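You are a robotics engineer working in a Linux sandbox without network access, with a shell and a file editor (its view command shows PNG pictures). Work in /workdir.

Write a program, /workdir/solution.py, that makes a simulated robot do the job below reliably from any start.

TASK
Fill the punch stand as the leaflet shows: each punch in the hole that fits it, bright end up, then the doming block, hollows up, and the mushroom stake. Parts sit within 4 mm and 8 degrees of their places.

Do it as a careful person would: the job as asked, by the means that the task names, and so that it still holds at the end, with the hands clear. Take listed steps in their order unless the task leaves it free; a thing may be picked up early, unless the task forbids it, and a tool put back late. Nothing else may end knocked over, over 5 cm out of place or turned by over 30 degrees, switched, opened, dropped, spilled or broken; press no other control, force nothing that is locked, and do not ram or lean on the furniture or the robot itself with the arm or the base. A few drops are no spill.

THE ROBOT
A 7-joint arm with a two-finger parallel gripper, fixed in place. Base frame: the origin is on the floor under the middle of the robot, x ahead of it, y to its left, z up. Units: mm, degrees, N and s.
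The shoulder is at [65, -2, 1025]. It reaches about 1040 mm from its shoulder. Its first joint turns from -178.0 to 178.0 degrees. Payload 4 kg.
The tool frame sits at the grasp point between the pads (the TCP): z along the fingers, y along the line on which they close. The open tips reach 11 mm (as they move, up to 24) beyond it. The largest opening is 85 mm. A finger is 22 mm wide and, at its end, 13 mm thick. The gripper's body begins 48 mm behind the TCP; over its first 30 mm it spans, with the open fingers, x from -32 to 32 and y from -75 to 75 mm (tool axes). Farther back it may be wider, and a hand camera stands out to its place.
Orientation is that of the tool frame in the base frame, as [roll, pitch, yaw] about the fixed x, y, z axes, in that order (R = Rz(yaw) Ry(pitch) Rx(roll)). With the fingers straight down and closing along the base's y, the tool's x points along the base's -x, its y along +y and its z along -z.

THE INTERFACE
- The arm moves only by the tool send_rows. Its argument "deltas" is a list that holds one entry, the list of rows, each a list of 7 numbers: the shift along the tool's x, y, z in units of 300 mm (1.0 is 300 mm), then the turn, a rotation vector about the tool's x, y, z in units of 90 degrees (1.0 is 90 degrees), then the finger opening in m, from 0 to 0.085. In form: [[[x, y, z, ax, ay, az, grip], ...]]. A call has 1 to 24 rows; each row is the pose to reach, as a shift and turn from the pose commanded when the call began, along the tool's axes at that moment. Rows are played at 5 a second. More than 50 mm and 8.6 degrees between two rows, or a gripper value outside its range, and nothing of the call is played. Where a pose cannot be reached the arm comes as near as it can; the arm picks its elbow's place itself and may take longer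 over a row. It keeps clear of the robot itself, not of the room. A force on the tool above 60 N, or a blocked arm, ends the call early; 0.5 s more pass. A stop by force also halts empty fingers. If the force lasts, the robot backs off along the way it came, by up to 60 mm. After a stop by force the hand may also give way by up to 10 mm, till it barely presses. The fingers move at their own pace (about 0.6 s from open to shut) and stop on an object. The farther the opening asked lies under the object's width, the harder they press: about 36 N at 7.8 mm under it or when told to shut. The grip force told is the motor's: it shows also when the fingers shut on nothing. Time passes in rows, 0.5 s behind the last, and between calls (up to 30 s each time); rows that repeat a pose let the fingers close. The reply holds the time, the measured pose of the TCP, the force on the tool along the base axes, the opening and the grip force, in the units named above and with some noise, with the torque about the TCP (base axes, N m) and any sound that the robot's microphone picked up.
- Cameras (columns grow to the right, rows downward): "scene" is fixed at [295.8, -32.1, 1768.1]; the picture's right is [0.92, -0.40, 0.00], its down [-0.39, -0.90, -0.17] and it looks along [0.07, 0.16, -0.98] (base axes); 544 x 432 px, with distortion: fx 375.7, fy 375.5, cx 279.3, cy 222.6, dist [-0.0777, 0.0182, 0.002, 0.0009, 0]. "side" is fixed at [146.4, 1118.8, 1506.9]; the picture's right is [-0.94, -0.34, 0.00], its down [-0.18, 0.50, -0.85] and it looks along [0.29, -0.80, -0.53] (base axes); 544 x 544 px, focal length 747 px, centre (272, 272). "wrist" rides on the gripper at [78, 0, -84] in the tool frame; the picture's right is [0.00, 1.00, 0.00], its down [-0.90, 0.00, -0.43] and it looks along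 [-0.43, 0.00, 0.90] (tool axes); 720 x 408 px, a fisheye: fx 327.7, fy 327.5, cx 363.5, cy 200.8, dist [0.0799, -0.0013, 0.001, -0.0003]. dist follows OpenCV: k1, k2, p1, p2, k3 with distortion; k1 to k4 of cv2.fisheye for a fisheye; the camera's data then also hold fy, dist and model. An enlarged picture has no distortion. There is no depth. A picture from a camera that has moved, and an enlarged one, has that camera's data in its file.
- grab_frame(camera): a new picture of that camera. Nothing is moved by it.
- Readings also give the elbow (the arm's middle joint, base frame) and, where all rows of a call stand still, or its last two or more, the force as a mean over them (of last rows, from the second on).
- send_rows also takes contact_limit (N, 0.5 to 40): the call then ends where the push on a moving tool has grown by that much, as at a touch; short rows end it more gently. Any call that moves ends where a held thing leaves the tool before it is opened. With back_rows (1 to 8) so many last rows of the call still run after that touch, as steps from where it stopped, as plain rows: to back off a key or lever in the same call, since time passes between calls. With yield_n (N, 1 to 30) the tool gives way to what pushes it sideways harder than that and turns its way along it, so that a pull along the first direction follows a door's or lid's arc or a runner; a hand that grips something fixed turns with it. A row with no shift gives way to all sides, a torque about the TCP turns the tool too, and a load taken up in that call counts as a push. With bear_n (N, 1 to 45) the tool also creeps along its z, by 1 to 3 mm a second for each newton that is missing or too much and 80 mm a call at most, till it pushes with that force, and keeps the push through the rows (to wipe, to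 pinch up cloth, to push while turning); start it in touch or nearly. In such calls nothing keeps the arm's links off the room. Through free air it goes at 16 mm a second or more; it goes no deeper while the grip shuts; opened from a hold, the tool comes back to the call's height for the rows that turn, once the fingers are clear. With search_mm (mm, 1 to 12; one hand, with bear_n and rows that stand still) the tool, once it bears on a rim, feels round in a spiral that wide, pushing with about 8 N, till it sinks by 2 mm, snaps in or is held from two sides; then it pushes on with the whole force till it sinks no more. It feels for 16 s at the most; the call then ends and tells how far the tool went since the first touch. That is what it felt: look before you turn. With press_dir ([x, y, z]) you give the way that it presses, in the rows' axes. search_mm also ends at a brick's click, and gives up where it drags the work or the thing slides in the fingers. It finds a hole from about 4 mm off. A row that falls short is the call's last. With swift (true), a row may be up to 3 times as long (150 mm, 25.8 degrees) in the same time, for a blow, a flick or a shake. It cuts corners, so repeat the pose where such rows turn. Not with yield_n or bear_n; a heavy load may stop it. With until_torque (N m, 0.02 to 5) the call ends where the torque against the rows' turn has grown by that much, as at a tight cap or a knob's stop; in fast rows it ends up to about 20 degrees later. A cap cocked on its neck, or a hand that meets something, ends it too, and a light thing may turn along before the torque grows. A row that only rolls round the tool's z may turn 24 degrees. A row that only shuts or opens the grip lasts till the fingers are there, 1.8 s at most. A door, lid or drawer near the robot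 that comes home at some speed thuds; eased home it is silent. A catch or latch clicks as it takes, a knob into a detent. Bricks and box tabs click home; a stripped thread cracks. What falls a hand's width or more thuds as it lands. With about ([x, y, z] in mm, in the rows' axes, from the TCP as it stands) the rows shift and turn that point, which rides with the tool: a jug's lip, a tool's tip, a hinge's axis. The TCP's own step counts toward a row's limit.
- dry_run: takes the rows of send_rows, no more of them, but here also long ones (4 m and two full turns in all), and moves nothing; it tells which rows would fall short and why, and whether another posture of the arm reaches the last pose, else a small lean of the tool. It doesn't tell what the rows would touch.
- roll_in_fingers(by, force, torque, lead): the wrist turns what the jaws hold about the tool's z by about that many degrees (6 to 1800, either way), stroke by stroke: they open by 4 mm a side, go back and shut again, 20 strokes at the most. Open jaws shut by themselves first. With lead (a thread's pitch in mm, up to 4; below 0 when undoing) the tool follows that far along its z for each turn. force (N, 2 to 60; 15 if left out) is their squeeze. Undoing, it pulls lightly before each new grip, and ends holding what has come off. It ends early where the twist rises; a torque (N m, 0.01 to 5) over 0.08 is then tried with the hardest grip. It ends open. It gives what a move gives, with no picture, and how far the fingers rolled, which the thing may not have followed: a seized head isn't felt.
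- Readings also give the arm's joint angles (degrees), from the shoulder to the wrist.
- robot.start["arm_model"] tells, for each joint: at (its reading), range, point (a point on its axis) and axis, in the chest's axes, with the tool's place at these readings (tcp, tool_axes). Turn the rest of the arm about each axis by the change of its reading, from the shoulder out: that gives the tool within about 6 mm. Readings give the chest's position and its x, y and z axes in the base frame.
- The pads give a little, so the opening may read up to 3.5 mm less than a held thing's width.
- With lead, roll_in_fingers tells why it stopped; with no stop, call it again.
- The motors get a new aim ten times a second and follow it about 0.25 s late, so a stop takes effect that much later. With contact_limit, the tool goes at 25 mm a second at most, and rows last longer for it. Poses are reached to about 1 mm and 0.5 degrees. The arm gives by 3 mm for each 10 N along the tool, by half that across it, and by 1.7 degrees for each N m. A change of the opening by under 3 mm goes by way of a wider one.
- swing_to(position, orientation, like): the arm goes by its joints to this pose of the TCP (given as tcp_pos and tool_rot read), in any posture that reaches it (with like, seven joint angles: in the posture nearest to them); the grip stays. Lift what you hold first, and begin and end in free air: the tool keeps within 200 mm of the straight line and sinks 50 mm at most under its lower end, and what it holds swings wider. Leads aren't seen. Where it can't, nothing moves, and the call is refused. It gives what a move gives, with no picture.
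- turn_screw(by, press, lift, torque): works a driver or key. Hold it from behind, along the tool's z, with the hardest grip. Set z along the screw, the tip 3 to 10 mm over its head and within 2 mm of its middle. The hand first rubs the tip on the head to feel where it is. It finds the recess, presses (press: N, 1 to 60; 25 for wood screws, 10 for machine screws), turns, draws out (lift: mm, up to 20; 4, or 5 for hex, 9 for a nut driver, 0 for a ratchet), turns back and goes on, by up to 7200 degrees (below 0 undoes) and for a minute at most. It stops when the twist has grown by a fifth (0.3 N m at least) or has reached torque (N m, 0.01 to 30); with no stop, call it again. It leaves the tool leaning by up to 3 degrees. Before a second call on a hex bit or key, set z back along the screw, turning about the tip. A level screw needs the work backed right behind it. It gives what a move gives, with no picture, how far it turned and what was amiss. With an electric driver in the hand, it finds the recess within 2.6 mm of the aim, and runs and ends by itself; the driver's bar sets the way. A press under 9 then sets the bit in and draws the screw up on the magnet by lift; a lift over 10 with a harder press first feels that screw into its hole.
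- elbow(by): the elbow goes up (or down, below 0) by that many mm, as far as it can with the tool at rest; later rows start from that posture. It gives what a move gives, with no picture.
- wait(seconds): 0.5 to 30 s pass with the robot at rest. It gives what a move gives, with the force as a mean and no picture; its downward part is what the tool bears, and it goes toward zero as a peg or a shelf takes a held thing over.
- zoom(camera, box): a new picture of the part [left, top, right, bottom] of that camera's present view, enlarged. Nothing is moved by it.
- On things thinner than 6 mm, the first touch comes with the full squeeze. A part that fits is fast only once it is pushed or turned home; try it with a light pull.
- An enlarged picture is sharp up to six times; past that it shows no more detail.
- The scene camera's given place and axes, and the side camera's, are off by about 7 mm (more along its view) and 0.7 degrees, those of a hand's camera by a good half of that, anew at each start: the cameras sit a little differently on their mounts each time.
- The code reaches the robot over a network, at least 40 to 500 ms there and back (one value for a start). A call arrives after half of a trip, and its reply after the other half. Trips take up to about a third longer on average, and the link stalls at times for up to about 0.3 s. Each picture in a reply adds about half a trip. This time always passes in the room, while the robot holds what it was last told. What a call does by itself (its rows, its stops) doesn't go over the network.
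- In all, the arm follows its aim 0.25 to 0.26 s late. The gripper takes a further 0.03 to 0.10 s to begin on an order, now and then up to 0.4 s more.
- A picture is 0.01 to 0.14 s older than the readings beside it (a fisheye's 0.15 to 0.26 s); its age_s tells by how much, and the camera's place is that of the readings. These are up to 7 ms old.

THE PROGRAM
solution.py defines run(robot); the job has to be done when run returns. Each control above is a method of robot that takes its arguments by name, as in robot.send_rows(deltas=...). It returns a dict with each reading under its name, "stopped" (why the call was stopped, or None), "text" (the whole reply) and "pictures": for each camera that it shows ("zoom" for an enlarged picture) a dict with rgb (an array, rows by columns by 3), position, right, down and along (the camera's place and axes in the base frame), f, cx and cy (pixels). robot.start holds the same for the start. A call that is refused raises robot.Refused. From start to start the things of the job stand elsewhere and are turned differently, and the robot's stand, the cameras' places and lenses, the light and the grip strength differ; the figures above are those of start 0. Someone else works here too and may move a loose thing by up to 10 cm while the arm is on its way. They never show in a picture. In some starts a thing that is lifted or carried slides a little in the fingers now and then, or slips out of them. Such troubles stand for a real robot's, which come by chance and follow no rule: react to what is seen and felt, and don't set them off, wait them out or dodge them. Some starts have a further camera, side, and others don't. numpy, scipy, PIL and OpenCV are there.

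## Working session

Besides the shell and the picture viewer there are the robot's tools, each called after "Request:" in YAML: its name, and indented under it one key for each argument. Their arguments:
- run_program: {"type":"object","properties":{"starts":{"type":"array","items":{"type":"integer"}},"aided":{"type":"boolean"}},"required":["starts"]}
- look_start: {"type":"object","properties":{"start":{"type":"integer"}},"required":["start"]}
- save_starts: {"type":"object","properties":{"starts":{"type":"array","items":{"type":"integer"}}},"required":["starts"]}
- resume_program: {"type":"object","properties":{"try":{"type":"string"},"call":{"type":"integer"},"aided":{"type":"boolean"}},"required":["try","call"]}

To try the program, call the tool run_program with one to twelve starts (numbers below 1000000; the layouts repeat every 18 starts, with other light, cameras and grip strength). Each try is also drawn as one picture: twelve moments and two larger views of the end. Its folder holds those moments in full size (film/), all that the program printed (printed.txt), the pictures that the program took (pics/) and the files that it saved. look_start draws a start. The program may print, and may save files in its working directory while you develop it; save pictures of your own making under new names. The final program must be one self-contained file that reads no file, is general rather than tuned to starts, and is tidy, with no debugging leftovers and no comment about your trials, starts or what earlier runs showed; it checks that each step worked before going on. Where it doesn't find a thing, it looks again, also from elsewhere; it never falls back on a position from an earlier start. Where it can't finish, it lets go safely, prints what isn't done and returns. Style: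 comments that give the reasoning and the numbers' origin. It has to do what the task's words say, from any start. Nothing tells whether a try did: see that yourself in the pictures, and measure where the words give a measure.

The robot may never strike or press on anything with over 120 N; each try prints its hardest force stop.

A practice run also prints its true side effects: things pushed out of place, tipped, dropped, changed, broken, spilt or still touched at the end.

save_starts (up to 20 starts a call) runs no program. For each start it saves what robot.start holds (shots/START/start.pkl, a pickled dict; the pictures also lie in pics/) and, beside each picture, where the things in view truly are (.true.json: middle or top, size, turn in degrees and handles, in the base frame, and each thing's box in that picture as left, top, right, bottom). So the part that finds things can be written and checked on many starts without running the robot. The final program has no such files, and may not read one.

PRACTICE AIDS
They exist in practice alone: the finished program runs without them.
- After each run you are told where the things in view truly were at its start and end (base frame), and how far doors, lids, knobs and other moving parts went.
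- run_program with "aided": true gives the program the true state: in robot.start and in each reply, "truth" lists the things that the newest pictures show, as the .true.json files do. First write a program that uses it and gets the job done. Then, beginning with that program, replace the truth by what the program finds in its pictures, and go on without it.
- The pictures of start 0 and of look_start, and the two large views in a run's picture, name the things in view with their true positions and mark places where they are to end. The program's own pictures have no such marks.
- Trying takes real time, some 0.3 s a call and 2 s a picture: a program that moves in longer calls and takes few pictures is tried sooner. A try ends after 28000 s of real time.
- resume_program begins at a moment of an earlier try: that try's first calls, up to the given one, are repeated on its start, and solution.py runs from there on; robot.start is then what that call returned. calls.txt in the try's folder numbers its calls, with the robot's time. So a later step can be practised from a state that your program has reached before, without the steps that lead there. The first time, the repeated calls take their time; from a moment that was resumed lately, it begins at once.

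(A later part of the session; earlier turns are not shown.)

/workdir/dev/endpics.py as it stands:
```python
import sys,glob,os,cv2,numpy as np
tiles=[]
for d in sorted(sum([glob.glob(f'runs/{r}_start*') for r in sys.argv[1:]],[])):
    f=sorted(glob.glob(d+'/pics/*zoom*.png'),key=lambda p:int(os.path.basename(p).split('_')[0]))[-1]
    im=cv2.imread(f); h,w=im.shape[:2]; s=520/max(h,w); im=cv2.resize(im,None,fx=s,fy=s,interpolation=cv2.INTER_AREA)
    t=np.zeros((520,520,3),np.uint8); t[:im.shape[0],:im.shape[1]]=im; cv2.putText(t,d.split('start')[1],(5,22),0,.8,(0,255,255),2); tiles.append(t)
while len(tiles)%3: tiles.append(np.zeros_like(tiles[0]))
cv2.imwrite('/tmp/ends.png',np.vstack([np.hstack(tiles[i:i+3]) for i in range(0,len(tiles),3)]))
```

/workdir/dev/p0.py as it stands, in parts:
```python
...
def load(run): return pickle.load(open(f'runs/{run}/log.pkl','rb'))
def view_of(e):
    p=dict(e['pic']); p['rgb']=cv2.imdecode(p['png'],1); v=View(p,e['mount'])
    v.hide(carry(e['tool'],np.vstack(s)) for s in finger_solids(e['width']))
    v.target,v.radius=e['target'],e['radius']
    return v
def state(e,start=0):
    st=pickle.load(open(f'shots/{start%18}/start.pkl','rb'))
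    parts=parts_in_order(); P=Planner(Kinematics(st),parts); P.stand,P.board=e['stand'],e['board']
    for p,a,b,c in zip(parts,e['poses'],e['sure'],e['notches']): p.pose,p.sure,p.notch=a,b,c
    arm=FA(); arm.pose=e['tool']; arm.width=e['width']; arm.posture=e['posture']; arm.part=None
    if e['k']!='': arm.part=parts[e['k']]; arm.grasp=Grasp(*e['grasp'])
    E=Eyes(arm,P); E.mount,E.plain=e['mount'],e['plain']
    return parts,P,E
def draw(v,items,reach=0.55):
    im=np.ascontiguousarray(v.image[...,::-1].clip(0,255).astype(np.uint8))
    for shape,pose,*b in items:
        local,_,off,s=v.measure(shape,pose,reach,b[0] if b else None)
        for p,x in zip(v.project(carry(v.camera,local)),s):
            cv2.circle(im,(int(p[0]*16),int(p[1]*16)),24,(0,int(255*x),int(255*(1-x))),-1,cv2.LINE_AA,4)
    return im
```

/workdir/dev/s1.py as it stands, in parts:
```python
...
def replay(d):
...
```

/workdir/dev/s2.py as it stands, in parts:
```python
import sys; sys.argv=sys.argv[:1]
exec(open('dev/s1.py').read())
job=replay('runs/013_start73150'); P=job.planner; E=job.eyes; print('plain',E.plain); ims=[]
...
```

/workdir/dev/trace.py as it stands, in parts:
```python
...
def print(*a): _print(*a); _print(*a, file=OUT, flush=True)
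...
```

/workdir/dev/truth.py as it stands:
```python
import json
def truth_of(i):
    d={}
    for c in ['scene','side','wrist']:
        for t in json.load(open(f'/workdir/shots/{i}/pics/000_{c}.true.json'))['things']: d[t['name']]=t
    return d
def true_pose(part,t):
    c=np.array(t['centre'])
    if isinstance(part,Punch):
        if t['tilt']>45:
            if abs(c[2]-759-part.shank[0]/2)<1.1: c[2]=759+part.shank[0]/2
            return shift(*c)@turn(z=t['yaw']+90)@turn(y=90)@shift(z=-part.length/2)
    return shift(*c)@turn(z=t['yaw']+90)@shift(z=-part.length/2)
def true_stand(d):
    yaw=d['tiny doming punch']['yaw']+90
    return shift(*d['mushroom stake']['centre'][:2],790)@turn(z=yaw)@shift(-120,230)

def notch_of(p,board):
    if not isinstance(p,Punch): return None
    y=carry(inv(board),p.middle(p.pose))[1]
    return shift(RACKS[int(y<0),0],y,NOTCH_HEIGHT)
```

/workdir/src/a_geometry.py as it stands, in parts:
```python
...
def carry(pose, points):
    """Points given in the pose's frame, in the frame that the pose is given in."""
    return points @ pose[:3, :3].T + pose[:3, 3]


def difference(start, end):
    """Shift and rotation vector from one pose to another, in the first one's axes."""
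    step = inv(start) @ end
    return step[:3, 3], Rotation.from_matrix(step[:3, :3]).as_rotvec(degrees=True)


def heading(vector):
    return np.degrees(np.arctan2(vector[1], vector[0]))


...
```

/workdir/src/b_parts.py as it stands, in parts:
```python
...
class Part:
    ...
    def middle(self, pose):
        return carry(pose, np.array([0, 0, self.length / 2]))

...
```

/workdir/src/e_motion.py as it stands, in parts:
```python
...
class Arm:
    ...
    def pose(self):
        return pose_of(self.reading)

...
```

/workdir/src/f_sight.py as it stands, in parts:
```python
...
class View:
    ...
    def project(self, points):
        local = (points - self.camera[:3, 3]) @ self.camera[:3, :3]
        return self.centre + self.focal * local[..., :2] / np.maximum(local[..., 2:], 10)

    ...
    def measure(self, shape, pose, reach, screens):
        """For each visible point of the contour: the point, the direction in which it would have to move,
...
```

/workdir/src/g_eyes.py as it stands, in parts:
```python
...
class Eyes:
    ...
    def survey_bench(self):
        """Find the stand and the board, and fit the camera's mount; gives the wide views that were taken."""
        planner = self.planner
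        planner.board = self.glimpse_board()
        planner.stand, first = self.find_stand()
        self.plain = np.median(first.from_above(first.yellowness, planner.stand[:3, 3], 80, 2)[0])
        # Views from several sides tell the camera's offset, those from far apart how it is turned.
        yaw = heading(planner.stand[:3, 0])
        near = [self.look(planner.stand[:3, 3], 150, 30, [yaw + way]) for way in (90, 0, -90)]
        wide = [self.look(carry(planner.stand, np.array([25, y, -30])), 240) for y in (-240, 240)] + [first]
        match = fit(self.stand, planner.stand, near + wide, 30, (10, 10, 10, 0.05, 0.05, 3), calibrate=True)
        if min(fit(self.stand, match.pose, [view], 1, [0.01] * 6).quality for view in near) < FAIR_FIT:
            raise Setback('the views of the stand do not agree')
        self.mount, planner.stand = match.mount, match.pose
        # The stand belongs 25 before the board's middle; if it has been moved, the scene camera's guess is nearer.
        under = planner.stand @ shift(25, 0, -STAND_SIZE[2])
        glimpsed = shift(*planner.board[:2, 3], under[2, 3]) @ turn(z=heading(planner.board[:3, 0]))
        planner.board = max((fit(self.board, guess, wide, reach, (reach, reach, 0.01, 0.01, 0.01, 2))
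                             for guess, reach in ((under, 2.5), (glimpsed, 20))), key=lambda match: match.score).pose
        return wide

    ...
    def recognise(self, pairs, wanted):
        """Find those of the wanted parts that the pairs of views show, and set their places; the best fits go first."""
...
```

```bash
cd /workdir && export OMP_NUM_THREADS=1 OPENBLAS_NUM_THREADS=1 && tail -2 /tmp/r_new.txt; cat > /tmp/w.py <<'E'
exec(open('dev/p0.py').read())
ims=[]
for run,i in (('010_start37',36),('010_start50',43)):
    L=load(run); e=L[i+1]; parts,P,E=state(e); T={t['name']:t for x in (L[i],e) for t in x['truth'] or []}
    wanted=[p for p in parts if not p.sure]; views=[view_of(L[i]),view_of(e)]; before={p:p.pose for p in wanted}
    for p in E.recognise([views],wanted):
        print(run,p.name,p.middle(p.pose),p.pose[:3,2],p.pose[2,:2],T.get(p.name) and (T[p.name]['centre'],T[p.name]['tilt'],T[p.name]['yaw']),'before',p.middle(before[p]))
        ims+=[cv2.resize(draw(v,[(p,p.pose)]),(400,400),interpolation=cv2.INTER_AREA) for v in views]
cv2.imwrite('/tmp/a.png',np.hstack(ims))
E
python3 /tmp/w.py
```

```text
011_start49 13 doming blo sure ok
011_start49 15 doming blo sure ok
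010_start37 wide liner [529.5 241.7 807.5] [-0.  0.  1.] [-0.  0.] ([527.0, 243.0, 809.0], 0, -90.0) before [527.3 242.5 803.4]
010_start50 slim planisher [ 508.9 -178.1  795. ] [ 0.7  0.7 -0.1] [-1.  0.] ([505.0, -182.0, 793.0], 90, -44.0) before [ 334.2 -372.   762.8]
```

View /tmp/a.png

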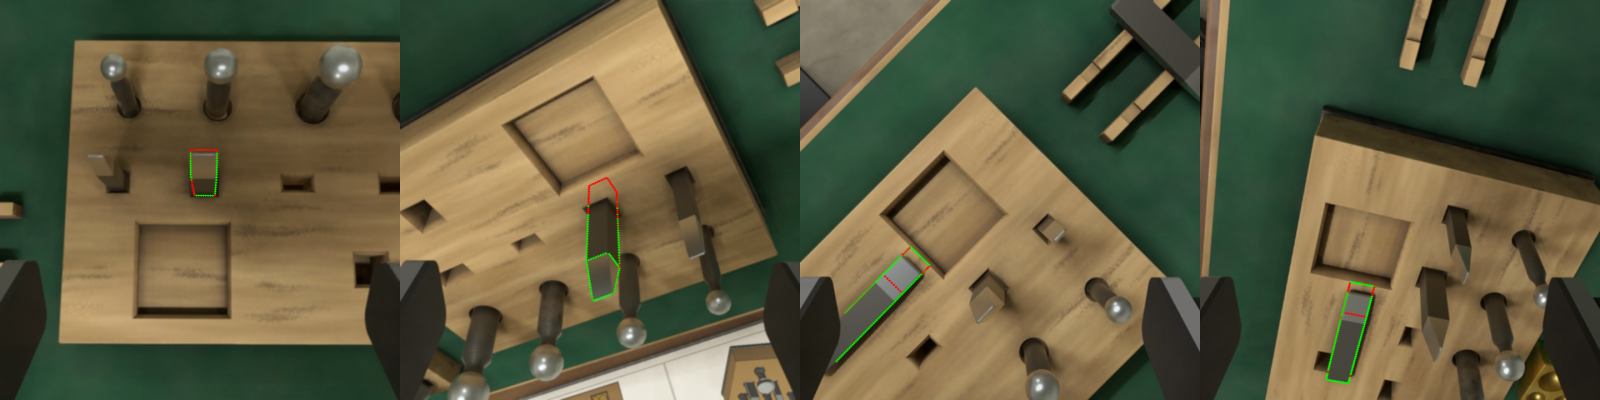

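```bash
cd /workdir && cat src/*.py > solution.py && python3 -B -c "import solution" && awk 'length>120 {print FNR": "length}' solution.py; cp solution.py bak/final_b.py; python3 -c "print([n%18 for n in (81010,92354,104401,115634,127789,138968)])"
```

```text
[10, 14, 1, 2, 7, 8]
```

Request:
run_program:
  starts: [81010,92354,104401,115634,127789,138968]

```text
start 81010: the program ran to its end; ended at 956 s after 501 calls; force stops 0; side effects: none; picture: runs/014_start81010/film.png
truly, at the start (base frame, mm): medium doming punch middle [304.0, 555.0, 767.0], turned -45.0 degrees; narrow liner middle [328.0, 513.0, 763.0], turned 135.0 degrees; broad planisher middle [367.0, 484.0, 763.0], turned -45.0 degrees; tiny doming punch middle [402.0, 450.0, 764.0], turned -45.0 degrees; wide liner middle [660.0, 192.0, 765.0], turned -45.0 degrees; big doming punch middle [686.0, 147.0, 769.0], turned 135.0 degrees; slim planisher middle [726.0, 122.0, 762.0], turned -45.0 degrees; small doming punch middle [753.0, 79.0, 765.0], turned 135.0 degrees; doming block middle [502.0, 615.0, 758.0], turned 158.0 degrees; mushroom stake middle [795.0, 261.0, 791.0], turned -45.0 degrees; blue name plate middle [185.0, 687.0, 766.0], turned -45.0 degrees; red name plate middle [219.0, 721.0, 766.0], turned -45.0 degrees; plate block middle [219.0, 721.0, 740.0], turned -45.0 degrees
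truly, at the end (base frame, mm): medium doming punch middle [599.0, 354.0, 810.0], turned -14.0 degrees; narrow liner middle [485.0, 403.0, 806.0], turned -45.0 degrees; broad planisher middle [602.0, 286.0, 809.0], turned -42.0 degrees; tiny doming punch middle [521.0, 432.0, 806.0], turned -114.0 degrees; wide liner middle [520.0, 367.0, 809.0], turned -45.0 degrees; big doming punch middle [642.0, 312.0, 813.0], turned -15.0 degrees; slim planisher middle [559.0, 329.0, 806.0], turned -45.0 degrees; small doming punch middle [559.0, 395.0, 808.0], turned 4.0 degrees; doming block middle [477.0, 341.0, 793.0], turned -45.0 degrees; mushroom stake middle [552.0, 264.0, 806.0], turned -45.0 degrees; punch stand middle [548.0, 339.0, 767.0], turned -45.0 degrees; green work board middle [566.0, 356.0, 749.0], turned -45.0 degrees; leaflet middle [803.0, 557.0, 863.0], turned -43.0 degrees
The stand is filled.

start 92354: the program ran to its end; ended at 837 s after 443 calls; force stops 0; side effects: none; picture: runs/014_start92354/film.png
truly, at the start (base frame, mm): medium doming punch middle [767.0, 49.0, 767.0], turned -135.0 degrees; narrow liner middle [725.0, 26.0, 763.0], turned 45.0 degrees; broad planisher middle [696.0, -14.0, 763.0], turned -135.0 degrees; tiny doming punch middle [663.0, -49.0, 764.0], turned -135.0 degrees; wide liner middle [404.0, -306.0, 765.0], turned -135.0 degrees; big doming punch middle [359.0, -332.0, 769.0], turned 45.0 degrees; slim planisher middle [334.0, -372.0, 762.0], turned -135.0 degrees; small doming punch middle [291.0, -399.0, 765.0], turned 45.0 degrees; doming block middle [609.0, -337.0, 758.0], turned -138.0 degrees; mushroom stake middle [473.0, -442.0, 791.0], turned -135.0 degrees; punch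 stand middle [551.0, -195.0, 767.0], turned -135.0 degrees; green work board middle [568.0, -212.0, 749.0], turned -135.0 degrees
truly, at the end (base frame, mm): medium doming punch middle [566.0, -245.0, 810.0], turned -45.0 degrees; narrow liner middle [615.0, -131.0, 806.0], turned -135.0 degrees; broad planisher middle [498.0, -249.0, 809.0], turned -135.0 degrees; tiny doming punch middle [644.0, -167.0, 806.0], turned -165.0 degrees; wide liner middle [580.0, -167.0, 809.0], turned -135.0 degrees; big doming punch middle [524.0, -288.0, 813.0], turned -67.0 degrees; slim planisher middle [541.0, -205.0, 806.0], turned -135.0 degrees; small doming punch middle [607.0, -206.0, 808.0], turned -68.0 degrees; doming block middle [553.0, -124.0, 793.0], turned -135.0 degrees; mushroom stake middle [477.0, -198.0, 806.0], turned -135.0 degrees; punch stand middle [551.0, -195.0, 767.0], turned -135.0 degrees; green work board middle [568.0, -212.0, 749.0], turned -135.0 degrees
The stand is filled.

start 104401: the program ran to its end; ended at 879 s after 449 calls; force stops 0; side effects: none; picture: runs/014_start104401/film.png
truly, at the start (base frame, mm): medium doming punch middle [507.0, 527.0, 767.0], turned -90.0 degrees; narrow liner middle [495.0, 481.0, 763.0], turned 90.0 degrees; broad planisher middle [502.0, 433.0, 763.0], turned -90.0 degrees; tiny doming punch middle [503.0, 384.0, 764.0], turned -90.0 degrees; wide liner middle [502.0, 19.0, 765.0], turned -90.0 degrees; big doming punch middle [489.0, -31.0, 769.0], turned 90.0 degrees; slim planisher middle [499.0, -77.0, 762.0], turned -90.0 degrees; small doming punch middle [489.0, -126.0, 765.0], turned 90.0 degrees; doming block middle [408.0, 412.0, 758.0], turned 79.0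 degrees; mushroom stake middle [647.0, -28.0, 791.0], turned -90.0 degrees; punch stand middle [527.0, 202.0, 767.0], turned -90.0 degrees; green work board middle [552.0, 202.0, 749.0], turned -90.0 degrees
truly, at the end (base frame, mm): medium doming punch middle [575.0, 177.0, 810.0], turned 21.0 degrees; narrow liner middle [527.0, 292.0, 806.0], turned -89.0 degrees; broad planisher middle [528.0, 127.0, 809.0], turned -90.0 degrees; tiny doming punch middle [574.0, 287.0, 806.0], turned -118.0 degrees; wide liner middle [528.0, 241.0, 809.0], turned -90.0 degrees; big doming punch middle [575.0, 117.0, 813.0], turned -41.0 degrees; slim planisher middle [528.0, 187.0, 806.0], turned -90.0 degrees; small doming punch middle [574.0, 234.0, 808.0], turned -21.0 degrees; doming block middle [478.0, 255.0, 793.0], turned -90.0 degrees; mushroom stake middle [477.0, 147.0, 806.0], turned -90.0 degrees; punch stand middle [527.0, 202.0, 767.0], turned -90.0 degrees; green work board middle [552.0, 202.0, 749.0], turned -90.0 degrees; leaflet middle [867.0, 177.0, 863.0], turned -88.0 degrees
The stand is filled.

start 115634: the program ran to its end; ended at 916 s after 483 calls; force stops 0; side effects: none; picture: runs/014_start115634/film.png
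truly, at the start (base frame, mm): medium doming punch middle [557.0, 478.0, 767.0], turned -90.0 degrees; narrow liner middle [544.0, 431.0, 763.0], turned 90.0 degrees; broad planisher middle [552.0, 383.0, 763.0], turned -90.0 degrees; tiny doming punch middle [553.0, 334.0, 764.0], turned -90.0 degrees; wide liner middle [552.0, -31.0, 765.0], turned -90.0 degrees; big doming punch middle [539.0, -81.0, 769.0], turned 90.0 degrees; slim planisher middle [550.0, -127.0, 762.0], turned -90.0 degrees; small doming punch middle [539.0, -176.0, 765.0], turned 90.0 degrees; doming block middle [728.0, 360.0, 758.0], turned -42.0 degrees; mushroom stake middle [697.0, -78.0, 791.0], turned -90.0 degrees; punch stand middle [577.0, 152.0, 767.0], turned -90.0 degrees; green work board middle [602.0, 152.0, 749.0], turned -90.0 degrees
truly, at the end (base frame, mm): medium doming punch middle [624.0, 127.0, 810.0], turned 1.0 degrees; narrow liner middle [578.0, 242.0, 806.0], turned -90.0 degrees; broad planisher middle [577.0, 77.0, 809.0], turned -90.0 degrees; tiny doming punch middle [624.0, 238.0, 806.0], turned -139.0 degrees; wide liner middle [578.0, 192.0, 809.0], turned -90.0 degrees; big doming punch middle [624.0, 68.0, 813.0], turned -41.0 degrees; slim planisher middle [577.0, 138.0, 806.0], turned -90.0 degrees; small doming punch middle [624.0, 185.0, 808.0], turned -41.0 degrees; doming block middle [527.0, 205.0, 793.0], turned -90.0 degrees; mushroom stake middle [528.0, 97.0, 806.0], turned -90.0 degrees; punch stand middle [577.0, 152.0, 767.0], turned -90.0 degrees; green work board middle [602.0, 152.0, 749.0], turned -90.0 degrees; leaflet middle [921.0, 130.0, 863.0], turned -92.0 degrees
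The stand is filled.

start 127789: the program ran to its end; ended at 1046 s after 529 calls; force stops 0; side effects: none; picture: runs/014_start127789/film.png
truly, at the start (base frame, mm): medium doming punch middle [557.0, 428.0, 767.0], turned -90.0 degrees; narrow liner middle [544.0, 381.0, 763.0], turned 90.0 degrees; broad planisher middle [552.0, 333.0, 763.0], turned -90.0 degrees; tiny doming punch middle [553.0, 284.0, 764.0], turned -90.0 degrees; wide liner middle [552.0, -81.0, 765.0], turned -90.0 degrees; big doming punch middle [539.0, -131.0, 769.0], turned 90.0 degrees; slim planisher middle [550.0, -177.0, 762.0], turned -90.0 degrees; small doming punch middle [539.0, -226.0, 765.0], turned 90.0 degrees; doming block middle [724.0, 421.0, 758.0], turned -38.0 degrees; mushroom stake middle [697.0, -128.0, 791.0], turned -90.0 degrees
truly, at the end (base frame, mm): medium doming punch middle [624.0, 77.0, 810.0], turned 1.0 degrees; narrow liner middle [577.0, 193.0, 806.0], turned -90.0 degrees; broad planisher middle [577.0, 27.0, 809.0], turned -90.0 degrees; tiny doming punch middle [623.0, 187.0, 806.0], turned -139.0 degrees; wide liner middle [577.0, 143.0, 809.0], turned -90.0 degrees; big doming punch middle [624.0, 18.0, 813.0], turned -42.0 degrees; slim planisher middle [577.0, 88.0, 806.0], turned -90.0 degrees; small doming punch middle [624.0, 135.0, 808.0], turned -41.0 degrees; doming block middle [528.0, 155.0, 793.0], turned -90.0 degrees; mushroom stake middle [528.0, 47.0, 806.0], turned -90.0 degrees; punch stand middle [577.0, 102.0, 767.0], turned -90.0 degrees; green work board middle [602.0, 102.0, 749.0], turned -90.0 degrees; leaflet middle [915.0, 117.0, 863.0], turned -89.0 degrees
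The stand is filled.

start 138968: the program ran to its end; ended at 1275 s after 566 calls; force stops 0; side effects: none; picture: runs/014_start138968/film.png
truly, at the start (base frame, mm): medium doming punch middle [607.0, 428.0, 767.0], turned -90.0 degrees; narrow liner middle [594.0, 381.0, 763.0], turned 90.0 degrees; broad planisher middle [602.0, 333.0, 763.0], turned -90.0 degrees; tiny doming punch middle [603.0, 284.0, 764.0], turned -90.0 degrees; wide liner middle [602.0, -81.0, 765.0], turned -90.0 degrees; big doming punch middle [589.0, -131.0, 769.0], turned 90.0 degrees; slim planisher middle [600.0, -177.0, 762.0], turned -90.0 degrees; small doming punch middle [589.0, -226.0, 765.0], turned 90.0 degrees; doming block middle [758.0, 372.0, 758.0], turned 9.0 degrees; mushroom stake middle [747.0, -128.0, 791.0], turned -90.0 degrees; punch stand middle [627.0, 102.0, 767.0], turned -90.0 degrees; green work board middle [652.0, 102.0, 749.0], turned -90.0 degrees
truly, at the end (base frame, mm): medium doming punch middle [674.0, 78.0, 810.0], turned 1.0 degrees; narrow liner middle [628.0, 192.0, 806.0], turned -90.0 degrees; broad planisher middle [628.0, 28.0, 809.0], turned -90.0 degrees; tiny doming punch middle [674.0, 187.0, 806.0], turned -139.0 degrees; wide liner middle [628.0, 142.0, 809.0], turned -90.0 degrees; big doming punch middle [674.0, 18.0, 813.0], turned -42.0 degrees; slim planisher middle [628.0, 87.0, 806.0], turned -90.0 degrees; small doming punch middle [674.0, 135.0, 808.0], turned -61.0 degrees; doming block middle [577.0, 155.0, 793.0], turned -90.0 degrees; mushroom stake middle [578.0, 47.0, 806.0], turned -90.0 degrees; punch stand middle [627.0, 102.0, 767.0], turned -90.0 degrees; green work board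 middle [652.0, 102.0, 749.0], turned -90.0 degrees; leaflet middle [961.0, 34.0, 863.0], turned -93.0 degrees
narrow liner: it slipped out of the fingers
doming block: it slipped out of the fingers
doming block: it slipped out of the fingers
The stand is filled.
```

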